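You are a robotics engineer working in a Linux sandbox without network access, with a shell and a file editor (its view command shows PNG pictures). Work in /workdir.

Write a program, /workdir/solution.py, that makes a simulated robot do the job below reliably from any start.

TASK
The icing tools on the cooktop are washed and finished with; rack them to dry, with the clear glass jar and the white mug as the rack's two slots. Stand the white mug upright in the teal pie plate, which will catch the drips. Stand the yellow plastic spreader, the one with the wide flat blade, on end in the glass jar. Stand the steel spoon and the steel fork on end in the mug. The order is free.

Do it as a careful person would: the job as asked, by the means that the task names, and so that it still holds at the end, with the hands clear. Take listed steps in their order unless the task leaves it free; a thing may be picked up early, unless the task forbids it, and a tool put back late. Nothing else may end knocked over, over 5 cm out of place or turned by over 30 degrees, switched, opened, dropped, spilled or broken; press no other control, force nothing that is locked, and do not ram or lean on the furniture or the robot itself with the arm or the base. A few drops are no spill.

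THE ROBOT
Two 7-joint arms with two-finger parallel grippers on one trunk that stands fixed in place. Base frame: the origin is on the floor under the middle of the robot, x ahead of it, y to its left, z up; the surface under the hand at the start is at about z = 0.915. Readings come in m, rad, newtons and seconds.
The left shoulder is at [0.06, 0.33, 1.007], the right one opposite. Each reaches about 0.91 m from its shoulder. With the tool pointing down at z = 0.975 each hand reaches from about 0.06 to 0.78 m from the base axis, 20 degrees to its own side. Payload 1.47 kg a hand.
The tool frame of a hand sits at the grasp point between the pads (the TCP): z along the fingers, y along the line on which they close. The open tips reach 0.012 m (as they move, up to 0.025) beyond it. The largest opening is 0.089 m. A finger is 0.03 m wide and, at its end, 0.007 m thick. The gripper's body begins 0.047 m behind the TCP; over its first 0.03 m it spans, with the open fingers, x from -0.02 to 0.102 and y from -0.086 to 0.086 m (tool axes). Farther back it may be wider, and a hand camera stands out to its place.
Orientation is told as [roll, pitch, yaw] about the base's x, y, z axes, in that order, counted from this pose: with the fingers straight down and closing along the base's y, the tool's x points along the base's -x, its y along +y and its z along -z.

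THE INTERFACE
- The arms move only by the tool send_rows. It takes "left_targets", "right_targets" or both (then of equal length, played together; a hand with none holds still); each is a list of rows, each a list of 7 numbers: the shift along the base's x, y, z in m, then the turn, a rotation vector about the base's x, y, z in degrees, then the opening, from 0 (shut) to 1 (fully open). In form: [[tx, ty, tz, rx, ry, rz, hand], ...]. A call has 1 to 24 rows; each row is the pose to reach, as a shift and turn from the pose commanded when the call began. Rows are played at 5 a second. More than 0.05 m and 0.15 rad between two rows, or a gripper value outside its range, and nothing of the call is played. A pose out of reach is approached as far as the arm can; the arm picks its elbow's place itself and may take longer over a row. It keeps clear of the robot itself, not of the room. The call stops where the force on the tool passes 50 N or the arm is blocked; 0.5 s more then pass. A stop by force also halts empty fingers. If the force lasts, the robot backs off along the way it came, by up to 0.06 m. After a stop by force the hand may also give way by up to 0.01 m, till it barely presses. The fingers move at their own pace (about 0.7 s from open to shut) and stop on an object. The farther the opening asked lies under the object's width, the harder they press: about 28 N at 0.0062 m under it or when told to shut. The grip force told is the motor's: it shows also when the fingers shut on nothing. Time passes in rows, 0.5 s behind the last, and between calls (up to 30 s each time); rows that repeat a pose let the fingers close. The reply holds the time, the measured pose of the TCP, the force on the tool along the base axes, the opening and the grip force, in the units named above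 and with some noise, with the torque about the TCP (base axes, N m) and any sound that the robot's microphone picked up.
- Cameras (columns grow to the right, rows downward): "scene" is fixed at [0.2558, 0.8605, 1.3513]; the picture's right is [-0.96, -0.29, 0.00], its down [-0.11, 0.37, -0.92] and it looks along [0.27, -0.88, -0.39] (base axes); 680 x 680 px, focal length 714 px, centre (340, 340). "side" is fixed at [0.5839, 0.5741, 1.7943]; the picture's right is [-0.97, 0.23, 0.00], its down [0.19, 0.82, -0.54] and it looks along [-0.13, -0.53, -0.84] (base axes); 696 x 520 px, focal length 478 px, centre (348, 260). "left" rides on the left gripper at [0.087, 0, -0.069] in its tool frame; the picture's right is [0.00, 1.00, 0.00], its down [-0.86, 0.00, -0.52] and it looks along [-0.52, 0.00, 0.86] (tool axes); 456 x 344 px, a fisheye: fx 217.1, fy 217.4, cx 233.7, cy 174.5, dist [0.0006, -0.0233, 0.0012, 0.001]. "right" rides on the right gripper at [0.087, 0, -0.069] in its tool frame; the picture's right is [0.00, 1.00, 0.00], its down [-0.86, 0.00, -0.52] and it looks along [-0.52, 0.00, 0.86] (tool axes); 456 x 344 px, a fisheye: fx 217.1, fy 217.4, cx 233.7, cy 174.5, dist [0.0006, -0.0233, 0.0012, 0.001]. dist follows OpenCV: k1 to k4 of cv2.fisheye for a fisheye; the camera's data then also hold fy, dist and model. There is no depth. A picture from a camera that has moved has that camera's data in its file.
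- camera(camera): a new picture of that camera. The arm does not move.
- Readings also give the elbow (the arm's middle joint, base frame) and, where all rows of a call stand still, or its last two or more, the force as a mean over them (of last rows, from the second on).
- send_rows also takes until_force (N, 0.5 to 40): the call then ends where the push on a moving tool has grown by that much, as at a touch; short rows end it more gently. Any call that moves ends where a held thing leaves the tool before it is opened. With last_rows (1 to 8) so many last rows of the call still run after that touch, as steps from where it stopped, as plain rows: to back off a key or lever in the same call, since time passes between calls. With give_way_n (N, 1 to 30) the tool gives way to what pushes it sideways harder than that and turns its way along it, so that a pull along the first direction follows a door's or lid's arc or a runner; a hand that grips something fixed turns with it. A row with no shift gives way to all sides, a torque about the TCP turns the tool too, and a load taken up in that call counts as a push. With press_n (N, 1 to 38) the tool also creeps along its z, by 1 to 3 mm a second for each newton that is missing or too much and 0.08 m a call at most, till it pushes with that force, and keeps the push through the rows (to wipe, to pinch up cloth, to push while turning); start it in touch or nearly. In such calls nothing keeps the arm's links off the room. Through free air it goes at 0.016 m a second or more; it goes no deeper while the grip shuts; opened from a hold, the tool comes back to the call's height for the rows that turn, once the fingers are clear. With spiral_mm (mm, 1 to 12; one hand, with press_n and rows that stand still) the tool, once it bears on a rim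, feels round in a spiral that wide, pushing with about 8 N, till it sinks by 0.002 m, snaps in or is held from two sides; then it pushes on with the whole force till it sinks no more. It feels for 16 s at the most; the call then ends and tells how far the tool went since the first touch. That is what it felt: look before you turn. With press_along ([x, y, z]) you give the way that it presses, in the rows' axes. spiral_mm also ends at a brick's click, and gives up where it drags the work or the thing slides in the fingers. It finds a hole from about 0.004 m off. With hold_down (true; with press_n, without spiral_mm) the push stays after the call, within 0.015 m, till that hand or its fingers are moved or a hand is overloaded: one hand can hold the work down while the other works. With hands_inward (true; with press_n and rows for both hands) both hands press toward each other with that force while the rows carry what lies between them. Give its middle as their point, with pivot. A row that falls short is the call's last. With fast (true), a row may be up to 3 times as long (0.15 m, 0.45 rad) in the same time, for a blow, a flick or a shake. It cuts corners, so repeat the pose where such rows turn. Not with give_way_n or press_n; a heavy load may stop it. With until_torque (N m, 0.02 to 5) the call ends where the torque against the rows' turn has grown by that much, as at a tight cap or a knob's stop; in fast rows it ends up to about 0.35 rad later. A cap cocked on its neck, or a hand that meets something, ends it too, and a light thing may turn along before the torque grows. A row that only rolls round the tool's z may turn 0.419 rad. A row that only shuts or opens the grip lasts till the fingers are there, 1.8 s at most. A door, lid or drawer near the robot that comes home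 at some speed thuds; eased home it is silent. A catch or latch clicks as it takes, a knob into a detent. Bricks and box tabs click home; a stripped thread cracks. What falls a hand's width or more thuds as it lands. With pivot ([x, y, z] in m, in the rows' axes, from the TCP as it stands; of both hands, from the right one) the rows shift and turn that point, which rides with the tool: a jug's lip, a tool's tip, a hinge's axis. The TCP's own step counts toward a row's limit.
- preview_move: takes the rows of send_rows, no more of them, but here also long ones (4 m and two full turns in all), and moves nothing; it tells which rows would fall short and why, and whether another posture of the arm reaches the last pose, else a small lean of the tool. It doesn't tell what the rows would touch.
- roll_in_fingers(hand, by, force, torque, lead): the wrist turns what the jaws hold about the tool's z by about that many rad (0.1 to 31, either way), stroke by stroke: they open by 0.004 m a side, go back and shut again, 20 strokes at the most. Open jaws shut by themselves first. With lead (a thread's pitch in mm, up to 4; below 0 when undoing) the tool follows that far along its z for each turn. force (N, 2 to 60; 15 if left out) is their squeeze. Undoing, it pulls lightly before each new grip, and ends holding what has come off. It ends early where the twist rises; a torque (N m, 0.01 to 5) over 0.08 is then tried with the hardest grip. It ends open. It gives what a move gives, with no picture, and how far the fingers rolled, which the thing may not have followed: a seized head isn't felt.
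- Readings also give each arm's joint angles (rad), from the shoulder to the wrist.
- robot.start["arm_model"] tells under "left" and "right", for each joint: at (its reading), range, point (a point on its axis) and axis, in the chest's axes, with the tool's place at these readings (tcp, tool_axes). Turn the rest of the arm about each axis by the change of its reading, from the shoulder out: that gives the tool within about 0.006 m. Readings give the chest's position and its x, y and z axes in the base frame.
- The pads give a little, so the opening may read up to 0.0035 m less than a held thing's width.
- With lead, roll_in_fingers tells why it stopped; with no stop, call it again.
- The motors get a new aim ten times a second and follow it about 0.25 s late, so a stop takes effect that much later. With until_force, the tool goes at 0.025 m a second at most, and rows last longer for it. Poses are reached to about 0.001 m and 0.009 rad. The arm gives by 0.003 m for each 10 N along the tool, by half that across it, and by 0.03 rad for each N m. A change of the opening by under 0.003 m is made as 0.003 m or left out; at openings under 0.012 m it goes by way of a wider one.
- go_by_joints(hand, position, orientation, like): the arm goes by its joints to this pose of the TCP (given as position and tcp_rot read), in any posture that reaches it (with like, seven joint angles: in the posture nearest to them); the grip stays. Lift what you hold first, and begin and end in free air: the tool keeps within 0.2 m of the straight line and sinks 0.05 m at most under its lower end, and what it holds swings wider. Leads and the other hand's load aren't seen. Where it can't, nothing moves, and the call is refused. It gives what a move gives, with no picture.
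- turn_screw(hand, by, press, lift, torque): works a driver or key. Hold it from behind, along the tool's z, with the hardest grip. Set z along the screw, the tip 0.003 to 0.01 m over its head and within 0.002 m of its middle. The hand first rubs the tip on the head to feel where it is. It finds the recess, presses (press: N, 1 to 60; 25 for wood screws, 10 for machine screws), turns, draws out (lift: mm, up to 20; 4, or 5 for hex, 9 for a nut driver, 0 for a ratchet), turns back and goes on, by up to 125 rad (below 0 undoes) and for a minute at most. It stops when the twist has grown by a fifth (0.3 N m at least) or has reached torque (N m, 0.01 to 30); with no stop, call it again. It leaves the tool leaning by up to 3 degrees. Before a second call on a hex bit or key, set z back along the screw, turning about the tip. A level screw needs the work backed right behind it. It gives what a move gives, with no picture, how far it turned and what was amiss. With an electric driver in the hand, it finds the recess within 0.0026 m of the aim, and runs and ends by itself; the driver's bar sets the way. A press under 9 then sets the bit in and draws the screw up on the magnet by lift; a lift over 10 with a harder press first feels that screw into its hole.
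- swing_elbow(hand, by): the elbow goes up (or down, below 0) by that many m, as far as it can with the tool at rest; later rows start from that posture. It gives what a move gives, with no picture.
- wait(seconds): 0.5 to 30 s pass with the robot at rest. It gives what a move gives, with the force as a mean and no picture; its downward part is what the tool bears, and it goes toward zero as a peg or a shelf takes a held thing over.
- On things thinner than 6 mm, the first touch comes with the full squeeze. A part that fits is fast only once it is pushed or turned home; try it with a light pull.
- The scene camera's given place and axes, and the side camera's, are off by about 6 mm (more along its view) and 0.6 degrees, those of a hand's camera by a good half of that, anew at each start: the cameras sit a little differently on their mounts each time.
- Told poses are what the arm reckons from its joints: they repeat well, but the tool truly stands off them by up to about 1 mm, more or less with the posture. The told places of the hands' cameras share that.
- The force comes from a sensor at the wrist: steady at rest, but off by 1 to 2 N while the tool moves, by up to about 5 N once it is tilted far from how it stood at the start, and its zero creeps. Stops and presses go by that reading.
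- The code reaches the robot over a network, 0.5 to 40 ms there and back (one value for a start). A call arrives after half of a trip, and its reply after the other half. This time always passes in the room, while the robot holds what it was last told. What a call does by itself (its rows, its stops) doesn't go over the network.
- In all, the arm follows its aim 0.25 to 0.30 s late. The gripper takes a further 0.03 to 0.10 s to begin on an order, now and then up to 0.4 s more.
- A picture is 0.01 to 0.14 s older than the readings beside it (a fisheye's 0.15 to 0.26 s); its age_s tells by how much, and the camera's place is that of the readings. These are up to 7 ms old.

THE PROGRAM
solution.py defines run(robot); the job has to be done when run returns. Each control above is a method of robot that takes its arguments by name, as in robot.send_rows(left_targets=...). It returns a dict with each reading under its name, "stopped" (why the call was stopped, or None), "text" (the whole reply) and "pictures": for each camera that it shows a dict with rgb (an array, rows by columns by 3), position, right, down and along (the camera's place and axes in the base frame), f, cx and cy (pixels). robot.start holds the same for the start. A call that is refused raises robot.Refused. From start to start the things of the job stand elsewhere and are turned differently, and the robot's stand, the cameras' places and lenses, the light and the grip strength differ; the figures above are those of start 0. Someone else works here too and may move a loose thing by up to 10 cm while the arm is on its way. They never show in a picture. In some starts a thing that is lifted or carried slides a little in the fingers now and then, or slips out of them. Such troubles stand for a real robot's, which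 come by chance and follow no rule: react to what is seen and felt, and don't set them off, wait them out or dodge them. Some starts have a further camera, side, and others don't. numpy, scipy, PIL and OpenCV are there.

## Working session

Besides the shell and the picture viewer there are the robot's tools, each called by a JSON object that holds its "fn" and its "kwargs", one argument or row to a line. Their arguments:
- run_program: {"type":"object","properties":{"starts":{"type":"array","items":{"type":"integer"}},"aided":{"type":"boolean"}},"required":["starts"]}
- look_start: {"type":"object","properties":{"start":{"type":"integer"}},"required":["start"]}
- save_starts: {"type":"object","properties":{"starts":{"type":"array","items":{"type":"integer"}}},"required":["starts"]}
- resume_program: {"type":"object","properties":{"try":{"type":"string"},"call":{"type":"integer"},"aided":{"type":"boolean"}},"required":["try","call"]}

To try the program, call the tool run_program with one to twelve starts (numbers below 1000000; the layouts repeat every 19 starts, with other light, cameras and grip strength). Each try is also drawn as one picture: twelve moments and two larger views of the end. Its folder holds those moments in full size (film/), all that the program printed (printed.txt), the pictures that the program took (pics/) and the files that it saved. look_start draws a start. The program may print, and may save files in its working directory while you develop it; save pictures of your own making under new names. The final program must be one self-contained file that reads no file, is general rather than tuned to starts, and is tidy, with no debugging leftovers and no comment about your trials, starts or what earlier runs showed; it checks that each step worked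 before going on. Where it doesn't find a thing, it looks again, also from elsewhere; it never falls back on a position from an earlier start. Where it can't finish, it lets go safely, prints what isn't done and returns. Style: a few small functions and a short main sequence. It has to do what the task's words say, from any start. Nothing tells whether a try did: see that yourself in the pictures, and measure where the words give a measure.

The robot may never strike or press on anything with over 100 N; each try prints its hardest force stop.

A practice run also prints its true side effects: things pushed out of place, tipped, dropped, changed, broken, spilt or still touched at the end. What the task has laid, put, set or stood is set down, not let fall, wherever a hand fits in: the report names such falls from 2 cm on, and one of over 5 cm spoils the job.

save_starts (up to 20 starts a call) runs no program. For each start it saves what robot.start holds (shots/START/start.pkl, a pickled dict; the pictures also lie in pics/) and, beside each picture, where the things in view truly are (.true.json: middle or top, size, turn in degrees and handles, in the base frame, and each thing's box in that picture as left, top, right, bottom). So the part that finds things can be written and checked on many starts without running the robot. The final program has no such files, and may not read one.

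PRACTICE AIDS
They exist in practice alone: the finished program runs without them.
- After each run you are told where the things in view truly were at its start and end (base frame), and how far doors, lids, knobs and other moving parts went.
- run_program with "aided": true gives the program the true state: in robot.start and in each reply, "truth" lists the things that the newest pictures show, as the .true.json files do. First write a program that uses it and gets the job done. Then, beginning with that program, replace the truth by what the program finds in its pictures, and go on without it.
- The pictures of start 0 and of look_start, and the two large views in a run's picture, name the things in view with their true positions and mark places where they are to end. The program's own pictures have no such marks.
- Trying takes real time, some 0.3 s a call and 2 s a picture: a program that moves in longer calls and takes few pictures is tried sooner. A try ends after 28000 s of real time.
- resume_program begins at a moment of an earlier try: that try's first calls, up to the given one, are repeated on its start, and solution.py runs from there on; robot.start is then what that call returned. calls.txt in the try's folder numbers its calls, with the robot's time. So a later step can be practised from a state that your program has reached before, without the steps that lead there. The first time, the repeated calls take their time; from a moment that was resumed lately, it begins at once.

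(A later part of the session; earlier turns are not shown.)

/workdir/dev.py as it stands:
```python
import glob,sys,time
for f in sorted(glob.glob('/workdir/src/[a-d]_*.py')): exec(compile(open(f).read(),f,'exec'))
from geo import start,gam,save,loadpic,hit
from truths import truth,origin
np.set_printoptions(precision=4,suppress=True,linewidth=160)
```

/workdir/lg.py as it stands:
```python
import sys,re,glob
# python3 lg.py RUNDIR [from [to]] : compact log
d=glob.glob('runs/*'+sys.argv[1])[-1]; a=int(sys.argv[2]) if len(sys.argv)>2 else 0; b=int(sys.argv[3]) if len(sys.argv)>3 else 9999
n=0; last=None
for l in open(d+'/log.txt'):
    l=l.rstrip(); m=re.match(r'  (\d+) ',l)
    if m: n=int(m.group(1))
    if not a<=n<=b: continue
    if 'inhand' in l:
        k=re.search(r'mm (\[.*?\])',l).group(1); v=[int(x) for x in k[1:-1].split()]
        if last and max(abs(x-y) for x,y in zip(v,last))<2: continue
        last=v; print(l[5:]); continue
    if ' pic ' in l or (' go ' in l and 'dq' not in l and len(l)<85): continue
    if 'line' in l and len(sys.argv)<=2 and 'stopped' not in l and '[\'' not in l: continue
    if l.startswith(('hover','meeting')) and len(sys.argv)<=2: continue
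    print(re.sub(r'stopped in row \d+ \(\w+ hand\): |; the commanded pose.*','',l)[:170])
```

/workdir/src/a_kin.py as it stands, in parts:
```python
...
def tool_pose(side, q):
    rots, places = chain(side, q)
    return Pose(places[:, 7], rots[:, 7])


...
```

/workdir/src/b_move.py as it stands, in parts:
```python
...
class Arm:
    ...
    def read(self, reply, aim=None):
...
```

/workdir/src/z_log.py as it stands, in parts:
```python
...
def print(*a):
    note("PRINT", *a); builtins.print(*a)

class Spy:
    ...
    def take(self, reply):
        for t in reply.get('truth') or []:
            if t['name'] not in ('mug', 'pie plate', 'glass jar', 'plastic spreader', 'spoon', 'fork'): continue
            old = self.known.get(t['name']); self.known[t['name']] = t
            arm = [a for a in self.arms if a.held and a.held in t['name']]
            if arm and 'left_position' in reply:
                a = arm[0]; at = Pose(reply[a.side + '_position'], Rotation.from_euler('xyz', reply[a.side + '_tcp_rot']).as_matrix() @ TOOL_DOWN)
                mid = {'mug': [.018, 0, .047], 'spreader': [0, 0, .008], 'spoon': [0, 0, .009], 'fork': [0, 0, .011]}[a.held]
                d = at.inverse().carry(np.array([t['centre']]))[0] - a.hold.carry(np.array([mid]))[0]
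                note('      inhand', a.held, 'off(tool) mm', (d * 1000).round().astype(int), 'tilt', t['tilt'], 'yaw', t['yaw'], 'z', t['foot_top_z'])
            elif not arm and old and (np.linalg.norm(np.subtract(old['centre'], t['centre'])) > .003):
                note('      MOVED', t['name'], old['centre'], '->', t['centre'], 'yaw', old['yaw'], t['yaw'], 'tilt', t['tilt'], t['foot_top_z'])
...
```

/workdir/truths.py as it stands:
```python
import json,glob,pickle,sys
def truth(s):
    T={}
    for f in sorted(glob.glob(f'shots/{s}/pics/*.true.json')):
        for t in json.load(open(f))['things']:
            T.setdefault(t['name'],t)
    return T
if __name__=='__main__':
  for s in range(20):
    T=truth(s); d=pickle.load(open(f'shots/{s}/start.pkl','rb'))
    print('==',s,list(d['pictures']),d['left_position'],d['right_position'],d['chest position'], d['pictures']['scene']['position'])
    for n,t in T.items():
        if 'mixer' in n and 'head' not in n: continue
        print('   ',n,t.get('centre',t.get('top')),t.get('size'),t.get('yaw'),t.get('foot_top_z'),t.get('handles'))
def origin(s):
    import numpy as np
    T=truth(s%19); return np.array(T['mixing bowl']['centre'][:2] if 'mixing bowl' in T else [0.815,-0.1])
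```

```bash
cd /workdir; for s in 38 40 41 42 43 44 47 49; do echo "== $s"; python3 lg.py start$s | grep -v 'STEP\|dq 0.1\|PRINT done\|MOVED \(spoon\|fork\).*1\.0' | sed 's/ F \[.*\] gap/ gap/; s/off(tool) mm//; s/yaw [-0-9.]* z/z/' | cut -c1-125 | awk '/inhand/ { split($0,a,/[][]/); n=split(a[2],v," "); m=0; for(k=1;k<=n;k++){x=v[k]<0?-v[k]:v[k]; if(x>m)m=x}; if(m<4) next } /TOUCH/ && !/line l/ {next} {print}'; done
```

```text
== 38
      MOVED mug [0.451, -0.273, 0.962] -> [0.536, -0.255, 0.962] yaw -153.0 -150.0 tilt 0 [0.915, 1.01]
PRINT the fingers met something on their way to the mug
      MOVED plastic spreader [0.663, 0.081, 0.923] -> [0.665, 0.093, 0.923] yaw 177.0 161.0 tilt 0 [0.915, 0.931]
REFUSED it found no way there; nothing moved {'hand': 'left', 'position': [0.5188869067499532, 0.1558587037945668, 1.12846404
  116 [152.0] line l [0.452 0.049 1.047] gap 0.0099  TOUCH
  137 [178.2] line l [0.459 0.048 1.081] gap 0.0087  TOUCH
PRINT the fork met something on its way down
  143 [190.6] line l [0.645 0.29  0.945] gap 0.0087  TOUCH
  170 [223.6] line l [0.459 0.049 1.084] gap 0.0087  TOUCH
PRINT the fork met something on its way down
  175 [235.5] line l [0.646 0.281 0.945] gap 0.0087  TOUCH
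  204 [269.0] line l [0.46  0.048 1.083] gap 0.0087  TOUCH
PRINT the fork met something on its way down
  208 [277.8] line l [0.651 0.272 0.945] gap 0.0087  TOUCH
== 40
  5 [6.9] go r [ 0.49  -0.124  1.194] gap 0.0887 dq 0.20
      MOVED mug [0.578, -0.247, 0.962] -> [0.579, -0.25, 0.963] yaw 135.0 139.0 tilt 0 [0.915, 1.01]
 inhand mug  [-4  1  1] tilt 0 z [0.934, 1.03]
  48 [64.2] line l [0.757 0.288 0.944] gap 0.0258  TOUCH
  93 [122.8] line l [0.758 0.113 0.956] gap 0.0551  TOUCH
PRINT the fingers met something on their way to the spoon
  95 [125.9] line l [0.757 0.114 1.049] gap 0.0853   ['left hand out of reach, approached as far as the arm can: row 6 (row 6
  121 [161.6] line l [0.57  0.095 1.049] gap 0.0088  TOUCH
      MOVED spoon [0.767, 0.096, 0.924] -> [0.766, 0.099, 0.93] yaw -180.0 174.0 tilt 94 [0.902, 0.959]
 inhand spoon  [  5   3 -10] tilt 94 z [0.918, 0.976]
 inhand spoon  [  5   5 -10] tilt 94 z [0.967, 1.023]
  138 [186.9] line l [0.624 0.284 0.944] gap 0.0027  TOUCH
  148 [203.5] line l [0.601 0.318 0.943] gap 0.0401  TOUCH
 inhand spoon  [ 3 -2 -6] tilt 18 z [0.924, 0.954]
  160 [219.9] line l [0.56  0.11  1.053] gap 0.0095  TOUCH
 inhand spoon  [ 5 -1 -7] tilt 75 z [0.924, 1.115]
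== 41
      MOVED plastic spreader [0.6, 0.2, 0.923] -> [0.67, 0.205, 0.923] yaw 71.0 76.0 tilt 0 [0.915, 0.931]
PRINT the spreader is not between the fingers
  71 [89.2] line l [0.55  0.168 0.945] gap 0.0068  TOUCH
  91 [119.5] line l [ 0.358 -0.004  1.048] gap 0.0096  TOUCH
  113 [146.3] line l [3.640e-01 1.000e-03 1.065e+00] gap 0.0084  TOUCH
 inhand fork  [-5  0 -5] tilt 67 z [0.946, 1.135]
 inhand spreader  [ 0 -1  5] tilt 44 z [1.055, 1.196]
      MOVED glass jar [0.386, -0.182, 0.982] -> [0.388, -0.184, 0.983] yaw 152.0 153.0 tilt 0 [0.915, 1.05]
== 42
      MOVED mug [0.551, -0.305, 0.962] -> [0.647, -0.326, 0.962] yaw -178.0 -171.0 tilt 0 [0.915, 1.01]
PRINT the fingers met something on their way to the mug
 inhand spreader  [ 1 -2 20] tilt 0 z [0.915, 0.931]
  37 [43.2] line l [0.653 0.222 0.963] gap 0.0  the held thing left the tool
 inhand spreader  [ 1 -2 22] tilt 0 z [0.915, 0.931]
PRINT the spreader slipped out
  81 [101.8] line l [0.654 0.224 1.03 ] gap 0.0  the held thing left the tool
 inhand spreader  [ 5  9 89] tilt 0 z [0.915, 0.931]
PRINT the spreader slipped out
      MOVED spoon [0.836, 0.139, 0.924] -> [0.836, 0.138, 0.929] yaw 52.0 47.0 tilt 91 [0.901, 0.957]
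 inhand spoon  [ 3 -4 -5] tilt 91 z [0.92, 0.976]
  109 [140.2] line l [ 0.557 -0.006  1.048] gap 0.0028  TOUCH
  129 [167.3] line l [ 0.56  -0.002  1.039] gap 0.0088  TOUCH
 inhand fork  [ 2  0 -4] tilt 69 z [0.92, 1.11]
 inhand spreader  [ 2 -1  5] tilt 50 z [1.035, 1.191]
== 43
 inhand mug  [0 1 4] tilt 11 z [1.058, 1.175]
 inhand spreader  [ 0  1 10] tilt 55 z [1.005, 1.083]
 inhand spreader  [ 0 -1 10] tilt 66 z [0.977, 1.162]
 inhand spreader  [-1 -1  6] tilt 71 z [0.977, 1.168]
 inhand spoon  [-11   1  17] tilt 0 z [0.915, 0.933]
  83 [112.8] line l [0.783 0.117 0.966] gap 0.0  the held thing left the tool
PRINT the spoon slipped out
  111 [154.5] line l [ 0.464 -0.026  1.045] gap 0.0084  TOUCH
 inhand fork  [-6 -1 -3] tilt 76 z [0.922, 1.116]
 inhand spoon  [-4 -1 -2] tilt 71 z [1.03, 1.216]
  133 [186.0] line l [ 0.45  -0.023  1.043] gap 0.0088  TOUCH
 inhand spoon  [-2 -1 -5] tilt 65 z [0.924, 1.103]
== 44
  89 [119.3] line l [0.617 0.26  0.945] gap 0.0072  TOUCH
  108 [145.7] line l [0.512 0.043 1.048] gap 0.0096  TOUCH
  129 [171.3] line l [0.506 0.048 1.073] gap 0.0087  TOUCH
== 47
      MOVED spoon [0.848, 0.156, 0.924] -> [0.859, 0.149, 0.929] yaw 80.0 45.0 tilt 91 [0.901, 0.958]
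 inhand spoon  [ 3 -4 -5] tilt 91 z [0.915, 0.971]
  92 [123.5] line l [ 0.438 -0.044  1.049] gap 0.0029  TOUCH
  113 [151.2] line l [ 0.438 -0.042  1.06 ] gap 0.0089  TOUCH
== 49
      MOVED mug [0.625, -0.242, 0.962] -> [0.579, -0.209, 0.962] yaw 119.0 119.0 tilt 0 [0.915, 1.01]
PRINT the mug is not between the fingers
      MOVED mug [0.579, -0.209, 0.962] -> [0.577, -0.204, 0.963] yaw 119.0 126.0 tilt 0 [0.915, 1.01]
      MOVED mug [0.577, -0.204, 0.962] -> [0.58, -0.203, 0.963] yaw 126.0 123.0 tilt 0 [0.915, 1.01]
      MOVED mug [0.598, 0.069, 0.968] -> [0.6, 0.07, 0.966] yaw 140.0 136.0 tilt 0 [0.919, 1.014]
  110 [144.6] line l [0.654 0.269 0.945] gap 0.0094  TOUCH
  129 [173.7] line l [0.617 0.048 1.049] gap 0.0094  TOUCH
REFUSED it found no way there; nothing moved {'hand': 'left', 'position': [0.6336874525913635, 0.12671336316600798, 1.1618579
  152 [201.0] line l [0.616 0.052 1.086] gap 0.009  TOUCH
PRINT the fork met something on its way down
 inhand fork  [-4  1 -2] tilt 24 z [0.984, 1.056]
  158 [212.8] line l [0.634 0.234 0.946] gap 0.0086  TOUCH
  184 [243.7] line l [0.615 0.054 1.081] gap 0.009  TOUCH
PRINT the fork met something on its way down
 inhand fork  [-4 -1 -1] tilt 51 z [1.03, 1.188]
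  189 [253.8] line l [0.641 0.266 0.946] gap 0.009  TOUCH
 inhand fork  [-4  1 -1] tilt 0 z [0.915, 0.937]
  215 [283.7] line l [0.615 0.053 1.083] gap 0.009  TOUCH
PRINT the fork met something on its way down
 inhand fork  [-5 -1 -1] tilt 48 z [1.021, 1.152]
 inhand fork  [-8  0 -1] tilt 2 z [0.969, 0.997]
  219 [292.6] line l [0.634 0.205 0.947] gap 0.0086  TOUCH
```

```bash
cd /workdir && cat > t.py <<'EOF'
from dev import *
import re,glob,ast
for f in sorted(glob.glob('runs/00[6-9]*/log.txt')):
    L=open(f).read().split('\n')
    for k,l in enumerate(L):
        if l.startswith('REFUSED'):
            d=ast.literal_eval(l[l.index('{'):l.index('}')+1]); qs=ast.literal_eval(l[l.index('}')+1:].strip())
            q0=np.array(qs[d['hand']=='right']); q1=np.array(d['like']); Q=np.linspace(q0,q1,11); P=tool_pose(d['hand'],Q).pos
            dev=np.linalg.norm(P-np.linspace(P[0],P[-1],11),axis=1).max()
            print(f[5:16],q0.round(2),q1.round(2),'dev %.3f sink %.3f'%(dev,min(P[0,2],P[-1,2])-P[:,2].min()),P[0],P[-1]); print('   ',[x[:70] for x in L[k+1:k+5] if 'inhand' not in x])
EOF
python3 t.py; python3 lg.py start40 86 96 | cut -c1-130;  python3 lg.py start42 76 82 | cut -c1-130
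```

```text
006_start38 [ 0.08  0.88 -0.63  0.63  0.72  1.82 -1.96] [ 0.4   0.52 -0.62  1.12  0.97  2.23 -0.18] dev 0.017 sink 0.000 [0.7053 0.3512 1.0325] [0.5189 0.1559 1.1285]
    ['  110 [141.5] go l [0.622 0.242 1.073] F [-0.5, 0.0, 0.7] gap 0.0099  ', '  111 [143.3] go l [0.518 0.155 1.129] F [0.1, 0.3, 0.8] gap 0.0099   ']
006_start49 [ 0.38  0.69 -0.33  1.24 -0.49  0.71  1.06] [ 0.35  0.24 -0.18  1.31  0.43  1.32  2.09] dev 0.035 sink 0.000 [0.8248 0.2833 1.0168] [0.6337 0.1267 1.1619]
    ['  146 [192.0] go l [0.744 0.232 1.073] F [0.0, 0.1, -0.5] gap 0.009   ', '  147 [193.4] go l [0.634 0.126 1.163] F [0.1, 0.5, -0.1] gap 0.009   ']
  86 [112.9] line r [ 0.544 -0.064  1.174] F [-0.2, 1.2, -0.4] gap 0.0299
STEP spoon
hover right clear 0.060 cost 0.00 total 0.22 [ 0.33 -0.24  0.03  1.58  0.01  1.8  -2.43] 1
hover left clear 0.010 cost 4.66 total 5.57 [ 0.46  0.77 -0.38  0.86  0.35  1.3   2.78] 1
  90 [117.9] line l [0.746 0.12  1.032] F [-0.4, -0.9, -0.1] gap 0.0551
  92 [118.7] line l [0.746 0.12  1.032] F [-0.8, -0.9, -0.2] gap 0.0551
  93 [122.8] line l [0.758 0.113 0.956] F [-0.4, -0.8, -0.2] gap 0.0551  TOUCH
PRINT the fingers met something on their way to the spoon
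  94 [124.1] line l [0.758 0.113 0.956] F [-0.2, -0.7, -0.4] gap 0.0853
  95 [125.9] line l [0.757 0.114 1.049] F [-0.3, -1.0, -0.1] gap 0.0853   ['left hand out of reach, approached as far as the arm c
  96 [127.4] line r [ 0.409 -0.194  1.21 ] F [0.0, 0.1, -0.3] gap 0.0598
hover left clear 0.109 cost 1.16 total 1.47 [ 0.44  0.49 -0.48  0.95  0.22  1.76  2.61] 1
  76 [93.7] line l [0.653 0.223 1.031] F [0.2, 0.1, 0.1] gap 0.056
  77 [97.8] line l [0.653 0.224 0.941] F [-0.2, 0.2, -0.2] gap 0.056
  79 [99.4] line l [0.653 0.224 0.941] F [-0.2, 0.3, 0.2] gap 0.026
  80 [100.4] line l [0.653 0.224 0.961] F [-0.2, 0.3, -0.6] gap 0.026
 inhand spreader off(tool) mm [0 0 0] tilt 0 yaw 173.0 z [0.935, 0.951]
  81 [101.8] line l [0.654 0.224 1.03 ] F [0.1, 0.2, -0.2] gap 0.0  the held thing left the tool
 inhand spreader off(tool) mm [ 5  9 89] tilt 0 yaw 170.0 z [0.915, 0.931]
PRINT the spreader slipped out
  82 [103.3] line l [0.654 0.224 1.03 ] F [-0.2, 0.2, 0.0] gap 0.03
```

```bash
cd /workdir && ls && cat src/a_kin.py src/b_move.py
```

```text
carve.py
dev.py
fake.py
fk.sh
geo.py
kin.py
lg.py
mk.sh
old
ov.py
pics
runs
sheet.py
shots
solution.py
src
start0
t.py
truths.py
viz
import cv2
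import numpy as np
from scipy import ndimage
from scipy.optimize import least_squares, minimize
from scipy.spatial.transform import Rotation

# ---------------------------------------------------------------- the arms

UP = np.array([0.0, 0.0, 1.0])
TOOL_DOWN = np.diag([-1.0, 1.0, -1.0])
SHOULDER = {"left": np.array([0.06, 0.33, 1.007]), "right": np.array([0.06, -0.33, 1.007])}
MIRROR = {"left": -1.0, "right": 1.0}
# From each joint to the next, and from the last one to the TCP, with all joints at zero.
LINKS = np.array([[0, 0, 0], [0, 0, 0], [0.0525, 0, 0.293], [-0.0775, 0, 0.3425],
                  [0, 0, 0], [-0.076, 0, 0.097], [0, 0, 0.1498]])
JOINT_LOW = np.array([-3.05, -2.02, -3.05, -0.05, -3.05, -1.65, -3.05])
JOINT_HIGH = np.array([3.05, 2.05, 3.05, 3.15, 3.05, 3.10, 3.05])
STRAIGHT = 0.4  # the elbow's angle at full stretch
# Balls that cover the links: joint, place from that joint (y outward), radius.
ARM_BALLS = np.array([
    [1, 0, 0, 0, .09], [2, 0, 0, .11, .07], [2, 0, 0, .2, .055], [3, 0, -.025, 0, .057],
    [3, 0, .092, 0, .057], [3, -.042, .085, .047, .05], [3, -.077, .07, .092, .05],
    [3, -.077, 0, .117, .055], [3, -.077, 0, .187, .05], [4, 0, .045, -.105, .04],
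    [4, 0, .065, -.055, .035], [4, 0, .05, 0, .05], [5, 0, -.02, 0, .05],
    [5, -.076, 0, 0, .054], [5, -.076, 0, .065, .048]])
# Balls that cover the gripper, its camera and, last, the fingers: place in the tool frame, radius, and
# how far each moves along y with the opening.
HAND_BALLS = np.array(
    [[0, 0, -.155, .046, 0], [-.04, 0, -.098, .031, 0], [.092, 0, -.074, .022, 0], [.06, 0, -.103, .018, 0]]
    + [[0, s * y, z, radius, s * spread] for y, z, radius, spread in
       ((.018, -.115, .04, 0), (.022, -.075, .032, 0), (.04, -.052, .02, .3), (.01, -.02, .016, .5), (.004, .008, .015, .5))
       for s in (1, -1)])


def unit(v):
    return v / np.linalg.norm(v, axis=-1, keepdims=True)


def heading(angle):
    return np.stack([np.cos(angle), np.sin(angle), np.zeros_like(angle)], -1)


def apply(rot, v):
    return np.einsum("...ij,...j->...i", rot, v)


def mesh(*axes):
    """Every combination of the values, as one array for each axis."""
    return [a.ravel() for a in np.meshgrid(*axes, indexing="ij")]


def turned(yaw):
    return Rotation.from_rotvec(np.multiply.outer(yaw, UP)).as_matrix()


def tool_axes(yaw, tilt, roll=0.0):
    """Tool axes that lean toward the heading yaw, with the camera on the side away from it."""
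    angles = np.stack(np.broadcast_arrays(yaw, roll, -tilt), -1)
    return Rotation.from_euler("ZXY", angles).as_matrix() @ TOOL_DOWN


class Pose:
    """One place with its axes, or many of them."""

    def __init__(self, pos, rot=np.eye(3)):
        self.pos, self.rot = np.asarray(pos, float), rot

    def __matmul__(self, other):
        return Pose(self.pos + apply(self.rot, other.pos), self.rot @ other.rot)

    def __getitem__(self, index):
        return Pose(self.pos[index], self.rot[index])

    def __add__(self, shift):
        return Pose(self.pos + shift, self.rot)

    def inverse(self):
        back = self.rot.swapaxes(-1, -2)
        return Pose(-apply(back, self.pos), back)

    def carry(self, points):
        """Where points (m, 3) of this frame are."""
        return self.pos[..., None, :] + points @ self.rot.swapaxes(-1, -2)

    def near(self, other, distance, angle):
        return (np.linalg.norm(self.pos - other.pos) < distance
                and Rotation.from_matrix(self.rot @ other.rot.T).magnitude() < angle)


def chain(side, q):
    """Axes and places of the seven joints and of the tool, for postures q (n, 7)."""
    rot, place = np.tile(np.eye(3), (len(q), 1, 1)), np.tile(SHOULDER[side], (len(q), 1))
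    rots, places = [], []
    for j in range(7):
        a, b = (2, 0) if j % 2 else (0, 1)
        angle = q[:, j, None] * (1 if j % 2 else MIRROR[side])
        c, s, old, rot = np.cos(angle), np.sin(angle), rot, rot.copy()
        rot[..., a], rot[..., b] = c * old[..., a] + s * old[..., b], c * old[..., b] - s * old[..., a]
        rots.append(rot)
        places.append(place)
        place = place + rot @ LINKS[j]
    return np.stack(rots + [rot * [-1, -1, 1]], 1), np.stack(places + [place], 1)


def tool_pose(side, q):
    rots, places = chain(side, q)
    return Pose(places[:, 7], rots[:, 7])


def solve_joints(side, goal, q, steps=40):
    """Postures nearest to q that reach the tool poses, and whether each does."""
    for _ in range(steps):
        rots, places = chain(side, q)
        turn = Rotation.from_matrix(goal.rot @ rots[:, 7].swapaxes(1, 2)).as_rotvec()
        error = np.concatenate([goal.pos - places[:, 7], 0.3 * turn], 1)
        axes = np.stack([rots[:, j, :, 1] if j % 2 else MIRROR[side] * rots[:, j, :, 2] for j in range(7)], 1)
        jac = np.concatenate([np.cross(axes, places[:, 7:] - places[:, :7]), 0.3 * axes], 2)
        step = (jac @ np.linalg.solve(jac.swapaxes(1, 2) @ jac + 2e-4 * np.eye(6), error[..., None]))[..., 0]
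        q = q + step / np.maximum(1, np.abs(step).max(1, keepdims=True) / 0.4)
        q[:, ::2] = (q[:, ::2] + np.pi) % (2 * np.pi) - np.pi
    inside = ((q > JOINT_LOW + 0.08) & (q < JOINT_HIGH - 0.08)).all(1) & (q[:, 3] > STRAIGHT + 0.1)
    return q, inside & (np.linalg.norm(error, axis=1) < 5e-4)


# ---------------------------------------------------------------- the room

TOP = 0.915


def block(low, high, pad=0.0):
    """An obstacle: middle, half sizes, radius of its upright edges, padding all round."""
    low, high = np.array(low, float), np.array(high, float)
    return [*(low + high) / 2, *(high - low) / 2, 0.0, pad]


def column(xy, radius, bottom, top):
    return [xy[0], xy[1], (bottom + top) / 2, 0, 0, (top - bottom) / 2, radius, 0.0]


def ball_shapes(middles, radii):
    return np.c_[middles, np.zeros((len(middles), 4)), radii]


# The fixed things around the cooktop, from the axis of the mixer's bowl.
COOKTOP = np.array([[-.305, -.24], [.27, .515]])
KITCHEN = np.array([
    block([-.31, -.24, 0], [.37, .52, TOP]),            # range
    block([-.39, -.24, 0], [0, .52, .87]),              # oven handle
    block([.27, -.24, 0], [.40, .52, 1.18]),            # backguard and knobs
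    block([.37, -1, 0], [1, 1, 3]),                     # wall
    block([-.05, .61, 0], [1, 1, 3]),                   # pillar
    block([-.505, -1.2, 0], [.4, -.40, 2]),             # fridge
    block([-.556, -.43, 0], [-.5, -.397, 2]),           # fridge handles
    [.055, 0, .93, .075, 0, .017, .09, 0],              # mixer foot
    column([0, 0], .085, TOP, 1.0),                     # mixer bowl
    column([0, 0], .104, 1.0, 1.11),
    column([.17, 0], .045, TOP, 1.2),                   # mixer post
    block([-.025, 0, 1.258], [.15, 0, 1.258], .07),     # mixer head
    block([-.09, -.01, 1.25], [0, .01, 1.27], .018),
    block([.095, 0, 1.25], [.115, .08, 1.27], .012),    # speed dial
    column([0, 0], .035, 1.1, 1.2)])                    # whisk
ROBOT_STAND = np.array([column([-.1, 0], .04, 0, 3), block([-.2, -.5, 0], [.2, .5, .75])])

# A thing's x runs toward its handle, blade or head, and its z is zero on what it rests on.
# Columns that cover the vessels: place along x, radius, height.
COLUMNS = {"mug": [(0, .04, .097), (.055, .02, .09)], "plate": [(0, .092, .03)], "jar": [(0, .035, .136)]}
# Balls that cover what is carried.
SHAFT = [[x, 0, .007, .008] for x in np.linspace(-.088, .03, 8)]
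BALLS = {
    "mug": np.array([[0, 0, .03, .046], [0, 0, .07, .046], [.055, 0, .05, .025]]),
    "spreader": np.array([[x, 0, .008, .015] for x in (-.078, -.056, -.034, -.012, .012)]
                         + [[x, s * y, .003, .014] for x, y in ((.035, .01), (.058, .018), (.08, .028))
                            for s in (1, -1)] + [[.08, 0, .003, .014]]),
    "spoon": np.array(SHAFT + [[.05, 0, .008, .016], [.074, 0, .008, .02]]),
    "fork": np.array(SHAFT + [[x, 0, .008, .014] for x in (.045, .065, .085)])}


def gaps(balls, radii, shapes):
    """The least gap between any ball and any shape, for each set of balls (n, m, 3)."""
    shapes = np.reshape(shapes, (-1, 8)).astype(np.float32)
    x, y, z = np.moveaxis(balls, -1, 0).astype(np.float32, order="C")
    least = np.full(x.shape, np.inf, np.float32)
    for mx, my, mz, hx, hy, hz, radius, pad in shapes:
        if hx or hy or hz:
            flat = np.sqrt(np.maximum(np.abs(x - mx) - hx, 0) ** 2 + np.maximum(np.abs(y - my) - hy, 0) ** 2) - radius
            high = np.abs(z - mz) - hz
            gap = np.sqrt(np.maximum(flat, 0) ** 2 + np.maximum(high, 0) ** 2) + np.minimum(np.maximum(flat, high), 0)
        else:
            gap = np.sqrt((x - mx) ** 2 + (y - my) ** 2 + (z - mz) ** 2)
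        np.minimum(least, gap - pad, out=least)
    return (least - radii).min(1, initial=np.inf)


class Room:
    """Where the kitchen and the loose things are."""

    def __init__(self, origin):
        self.origin = np.array([*origin, 0.0])
        kitchen = KITCHEN + np.r_[self.origin, np.zeros(5)]
        self.fixed = np.vstack([kitchen[1:], ROBOT_STAND])
        self.shapes = {"top": kitchen[:1]}
        self.poses = {}

    def put(self, name, pose):
        self.poses[name] = pose
        if name in COLUMNS:
            self.shapes[name] = np.array([column(pose.pos + x * pose.rot[:, 0], radius, TOP, pose.pos[2] + height)
                                          for x, radius, height in COLUMNS[name]])
        else:
            self.shapes[name] = ball_shapes(pose.carry(BALLS[name][:, :3]), BALLS[name][:, 3])

    def forget(self, name):
        self.poses.pop(name, None)
        self.shapes.pop(name, None)

    def only(self, names):
        return [shape for name in names for shape in self.shapes.get(name, [])]

    def without(self, names):
        return [*self.fixed, *self.only(set(self.shapes) - set(names))]

    def raised_top(self, height):
        return self.shapes["top"] + [0, 0, height, 0, 0, 0, 0, 0]


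# ---------------------------------------------------------------- moving

FULL_WIDTH = 0.089
EMPTY_GAP = 0.0012


class Trouble(Exception):
    """A step did not work as planned."""


class Arm:
    """One arm: its commanded pose, what it holds, and moves that keep it off the room."""

    def __init__(self, robot, side, room):
        self.robot, self.side, self.room = robot, side, room
        self.other, self.width = None, FULL_WIDTH
        self.held, self.hold = None, Pose([0, 0, 0])  # the thing in the fingers and its pose in the tool frame
        self.rng = np.random.default_rng(0)
        self.read(robot.start)

    def read(self, reply, aim=None):
        self.q = np.array(reply[self.side + "_joint angles"])
        self.gap = reply[self.side + "_finger_gap"]
        self.force = np.array(reply[self.side + "_contact_force"])
        self.at = Pose(reply[self.side + "_position"],
                       Rotation.from_euler("xyz", reply[self.side + "_tcp_rot"]).as_matrix() @ TOOL_DOWN)
        self.aim = self.at if aim is None or reply["stopped"] else aim
        if self.held and self.gap < EMPTY_GAP:
            lost, self.held = self.held, None
            raise Trouble(f"the {lost} slipped out")

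    def balls(self, q, width=None):
        """Places (n, m, 3) and radii of the balls that cover arm, hand and load."""
        rots, places = chain(self.side, q)
        joints = ARM_BALLS[:, 0].astype(int)
        links = places[:, joints] + apply(rots[:, joints], ARM_BALLS[:, 1:4] * [1, -MIRROR[self.side], 1])
        width = np.reshape(self.gap if width is None else width, (-1, 1, 1))
        tool, load = Pose(places[:, 7], rots[:, 7]), BALLS.get(self.held, np.zeros((0, 4)))
        hand = tool.carry(HAND_BALLS[:, :3] + width * HAND_BALLS[:, 4:] * [0, 1, 0])
        balls = np.concatenate([links, hand, (tool @ self.hold).carry(load[:, :3])], 1)
        return balls, np.concatenate([ARM_BALLS[:, 4], HAND_BALLS[:, 3], load[:, 3]])

    def shapes(self, pad):
        balls, radii = self.balls(self.q[None])
        return ball_shapes(balls[0], radii + pad)

    def clearance(self, q, width=None, skip=(), extra=()):
        """How far the postures keep from everything; fingers and load may touch the things in skip."""
        balls, radii = self.balls(q, width)
        body = len(ARM_BALLS) + len(HAND_BALLS) - 4
        shoulder = ball_shapes(SHOULDER[self.side] - np.outer([0, .1], UP), [.07, .07])
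        other = [] if "other arm" in skip else self.other.shapes(0.015)
        return np.minimum.reduce([gaps(balls, radii, [*self.room.without(skip), *other, *extra]),
                                  gaps(balls[:, 9:], radii[9:], shoulder),
                                  gaps(balls[:, :body], radii[:body], self.room.only(skip))])

    def postures(self, goals, tries=6):
        """Postures that reach the tool poses, and which pose each is for."""
        which = np.repeat(np.arange(len(goals.pos)), tries)
        toward = goals.pos[which] - SHOULDER[self.side]
        swivel = self.rng.normal(0, 0.6, len(which))
        seeds = np.tile([0, 0.3, 0, 1.4, 0, 1.2, 0], (len(which), 1)).astype(float)
        seeds[:, 0] = MIRROR[self.side] * np.arctan2(toward[:, 1], toward[:, 0]) - swivel
        seeds[:, 2] = swivel
        seeds[:, 4:] += self.rng.normal(0, [0.8, 0.3, 2.0], (len(which), 3))
        seeds[::tries] = self.q
        q, ok = solve_joints(self.side, goals[which], seeds, 25)
        return q[ok], which[ok]

    def slide(self, q, shift, **how):
        """Where straight moves from the postures q end, and their least clearance on the way."""
        start, least = tool_pose(self.side, q), self.clearance(q, **how)
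        steps = int(np.ceil(np.abs(shift).max() / 0.03))
        for step in range(steps):
            q, ok = solve_joints(self.side, start + shift * (step + 1) / steps, q, 5)
            least = np.where(ok, np.minimum(least, self.clearance(q, **how)), -1)
        return q, least

    @staticmethod
    def strain(q, clearance=1.0):
        """The cost of postures: a twisted or stretched arm, joints near their ends, little room."""
        cramped = (0.3 - np.minimum(q - JOINT_LOW, JOINT_HIGH - q)).clip(0).sum(1) + (0.8 - q[:, 3]).clip(0)
        return 0.5 * (np.abs(q[:, 2]) - 0.7).clip(0) + 2 * cramped + 100 * np.maximum(0.015 - clearance, 0)

    def effort(self, q, clearance=1.0):
        return 0.3 * self.length(q, self.q) + self.strain(q, clearance)

    def ease(self, rests, grips, back, **how):
        """For each grip, the least strain of bringing the thing to any of the poses in which it may rest."""
        grip, rest = mesh(np.arange(len(grips.pos)), np.arange(len(rests.pos)))
        q, which = self.postures(rests[rest] @ grips[grip], 3)
        least = np.full(len(grips.pos), np.inf)
        if len(q):
            q, clearance = self.slide(q, back, **how)
            np.minimum.at(least, grip[which], self.strain(q, clearance - 0.01))
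        return least

    @staticmethod
    def length(a, b):
        return np.linalg.norm((a - b) * [1.2, 1.5, 1, 1.2, 0.7, 0.7, 0.5], axis=-1)

    def clear_between(self, a, b, free):
        """Whether the straight ways by joints from postures a to b (n, 7) are free all along."""
        clear = np.ones(len(a), bool)
        steps = int(self.length(a, b).max(initial=0) / 0.05) + 2
        for part in np.array_split(self.rng.permutation(np.linspace(0, 1, steps)), 6):
            if clear.any() and len(part):
                q = (a[clear, None] + (b - a)[clear, None] * part[:, None]).reshape(-1, 7)
                clear[clear] = free(q).reshape(-1, len(part)).all(1)
        return clear

    def branch(self, ways, toward, reach, free):
        """Some free ways, each a random step longer than one of those given."""
        count = 100
        parents = [ways[k] for k in self.rng.integers(0, len(ways), count)]
        tips = np.array([way[-1] for way in parents])
        seeds = tips + self.rng.random((count, 1)) ** 4 * (toward - tips) + self.rng.normal(0, reach, (count, 7))
        shifts = reach * self.rng.normal([-0.4, 0, 0.4], 0.7, (count, 3))
        q, ok = solve_joints(self.side, tool_pose(self.side, seeds) + shifts, seeds, 8)
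        ok[ok] = self.clear_between(tips[ok], q[ok], free)
        return [way + [tip] for way, tip, good in zip(parents, q, ok) if good]

    def route(self, goal):
        """Postures that lead from here to the goal without dipping, and with any load over the cooktop."""
        ends = np.array([self.q, goal])
        height = gaps(*self.balls(ends), self.room.shapes["top"]).min()
        floor = self.room.raised_top(np.clip(height - 0.035, 0, 0.135))
        tight = self.clearance(ends, extra=floor) - 0.002
        front = min(*tool_pose(self.side, ends).pos[:, 0], self.room.origin[0] - 0.24) - 0.03 if self.held else 0

        def free(q):
            margin = (tight + 0.04 * np.linalg.norm(q[:, None] - ends, axis=2)).min(1).clip(None, 0.02)
            return (self.clearance(q, extra=floor) >= margin) & (tool_pose(self.side, q).pos[:, 0] > front)

        def tips_and_costs(ways):
            tips = np.array([way[-1] for way in ways])
            spent = [(self.length(np.array(way[1:] + way[-1:]), np.array(way)) + 0.3).sum() for way in ways]
            return tips, spent + 3 * tool_pose(self.side, tips).pos[:, 2]

        out, back = [[self.q]], [[goal]]
        for reach in (0.06, 0.08, 0.1, 0.12, 0.15, 0.2):
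            (a, cost_a), (b, cost_b) = tips_and_costs(out), tips_and_costs(back)
            i, j = mesh(np.arange(len(a)), np.arange(len(b)))
            order = np.argsort(cost_a[i] + self.length(a[i], b[j]) + cost_b[j])
            tried = order[np.unique(np.geomspace(1, len(order), 300).astype(int)) - 1]
            good = tried[self.clear_between(a[i[tried]], b[j[tried]], free)]
            if len(good):
                return out[i[good[0]]][1:] + back[j[good[0]]][::-1]
            out += self.branch(out, goal, reach, free)
            back += self.branch(back, self.q, reach, free)
        return None

    def go(self, way):
        """Travel by joints through the postures, in pieces short enough to keep to that way."""
        for corner in way:
            pieces = int(np.ceil((np.abs(corner - self.q) * [1, 1.3, 1, 1.3, 1, 1, 0.4]).max() - 0.02))
            for q in np.linspace(self.q, corner, pieces + 1)[1:]:
                self.step(q)

    def step(self, q, halvings=2):
        aim = tool_pose(self.side, q[None])[0]
        angles = Rotation.from_matrix(aim.rot @ TOOL_DOWN).as_euler("xyz")
        try:
            reply = self.robot.go_by_joints(hand=self.side, position=aim.pos.tolist(),
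                                            orientation=angles.tolist(), like=q.tolist())
        except self.robot.Refused as refusal:
            if not halvings:
                raise Trouble(f"the {self.side} arm refuses a move: {refusal}")
            for part in ((self.q + q) / 2, q):
                self.step(part, halvings - 1)
            return
        self.read(reply, aim)
        if reply["stopped"]:
            raise Trouble(reply["stopped"])

    def hover(self, goals, back, cost, width=None, skip=()):
        """Stand off by back from the best of the tool poses, so that a straight move reaches it; tells which."""
        q, which = self.postures(goals)
        if len(q):
            width = np.broadcast_to(self.gap if width is None else width, cost.shape)[which]
            q, least = self.slide(q, np.broadcast_to(back, goals.pos.shape)[which], width=width, skip=skip)
            total = cost[which] + self.effort(q, least)
            for i in [i for i in np.argsort(total) if least[i] > 0.003 and total[i] < np.inf][:3]:
                way = self.route(q[i])
                if way:
                    note("hover", self.side, "clear %.3f cost %.2f total %.2f" % (least[i], cost[which[i]], total[i]), q[i].round(2), len(way))
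                    self.go(way)
                    return which[i]
        raise Trouble(f"the {self.side} arm finds no clear way")

    def line(self, aim, step=0.02, hold=0, **stops):
        """Move straight; tells whether a touch or a stop ended the move."""
        shift, turn = aim.pos - self.aim.pos, Rotation.from_matrix(aim.rot @ self.aim.rot.T).as_rotvec()
        count = int(min(24 - hold, max(np.linalg.norm(shift) / step, np.linalg.norm(turn) / 0.1) + 1))
        shares = np.minimum(np.arange(1, count + hold + 1) / count, 1)
        rows = [[*(s * shift), *np.degrees(s * turn), self.width / FULL_WIDTH] for s in shares]
        reply = self.robot.send_rows(**{self.side + "_targets": rows}, **stops)
        self.read(reply, aim)
        return bool(reply["stopped"])

    def fingers(self, width):
        """Open or shut the fingers; opening lets go."""
        if width != self.width:
            self.width, self.held = width, None
            self.line(self.aim, hold=2)

    def look(self):
        return dict(self.robot.camera(camera=self.side)["pictures"][self.side], gap=self.gap)
```

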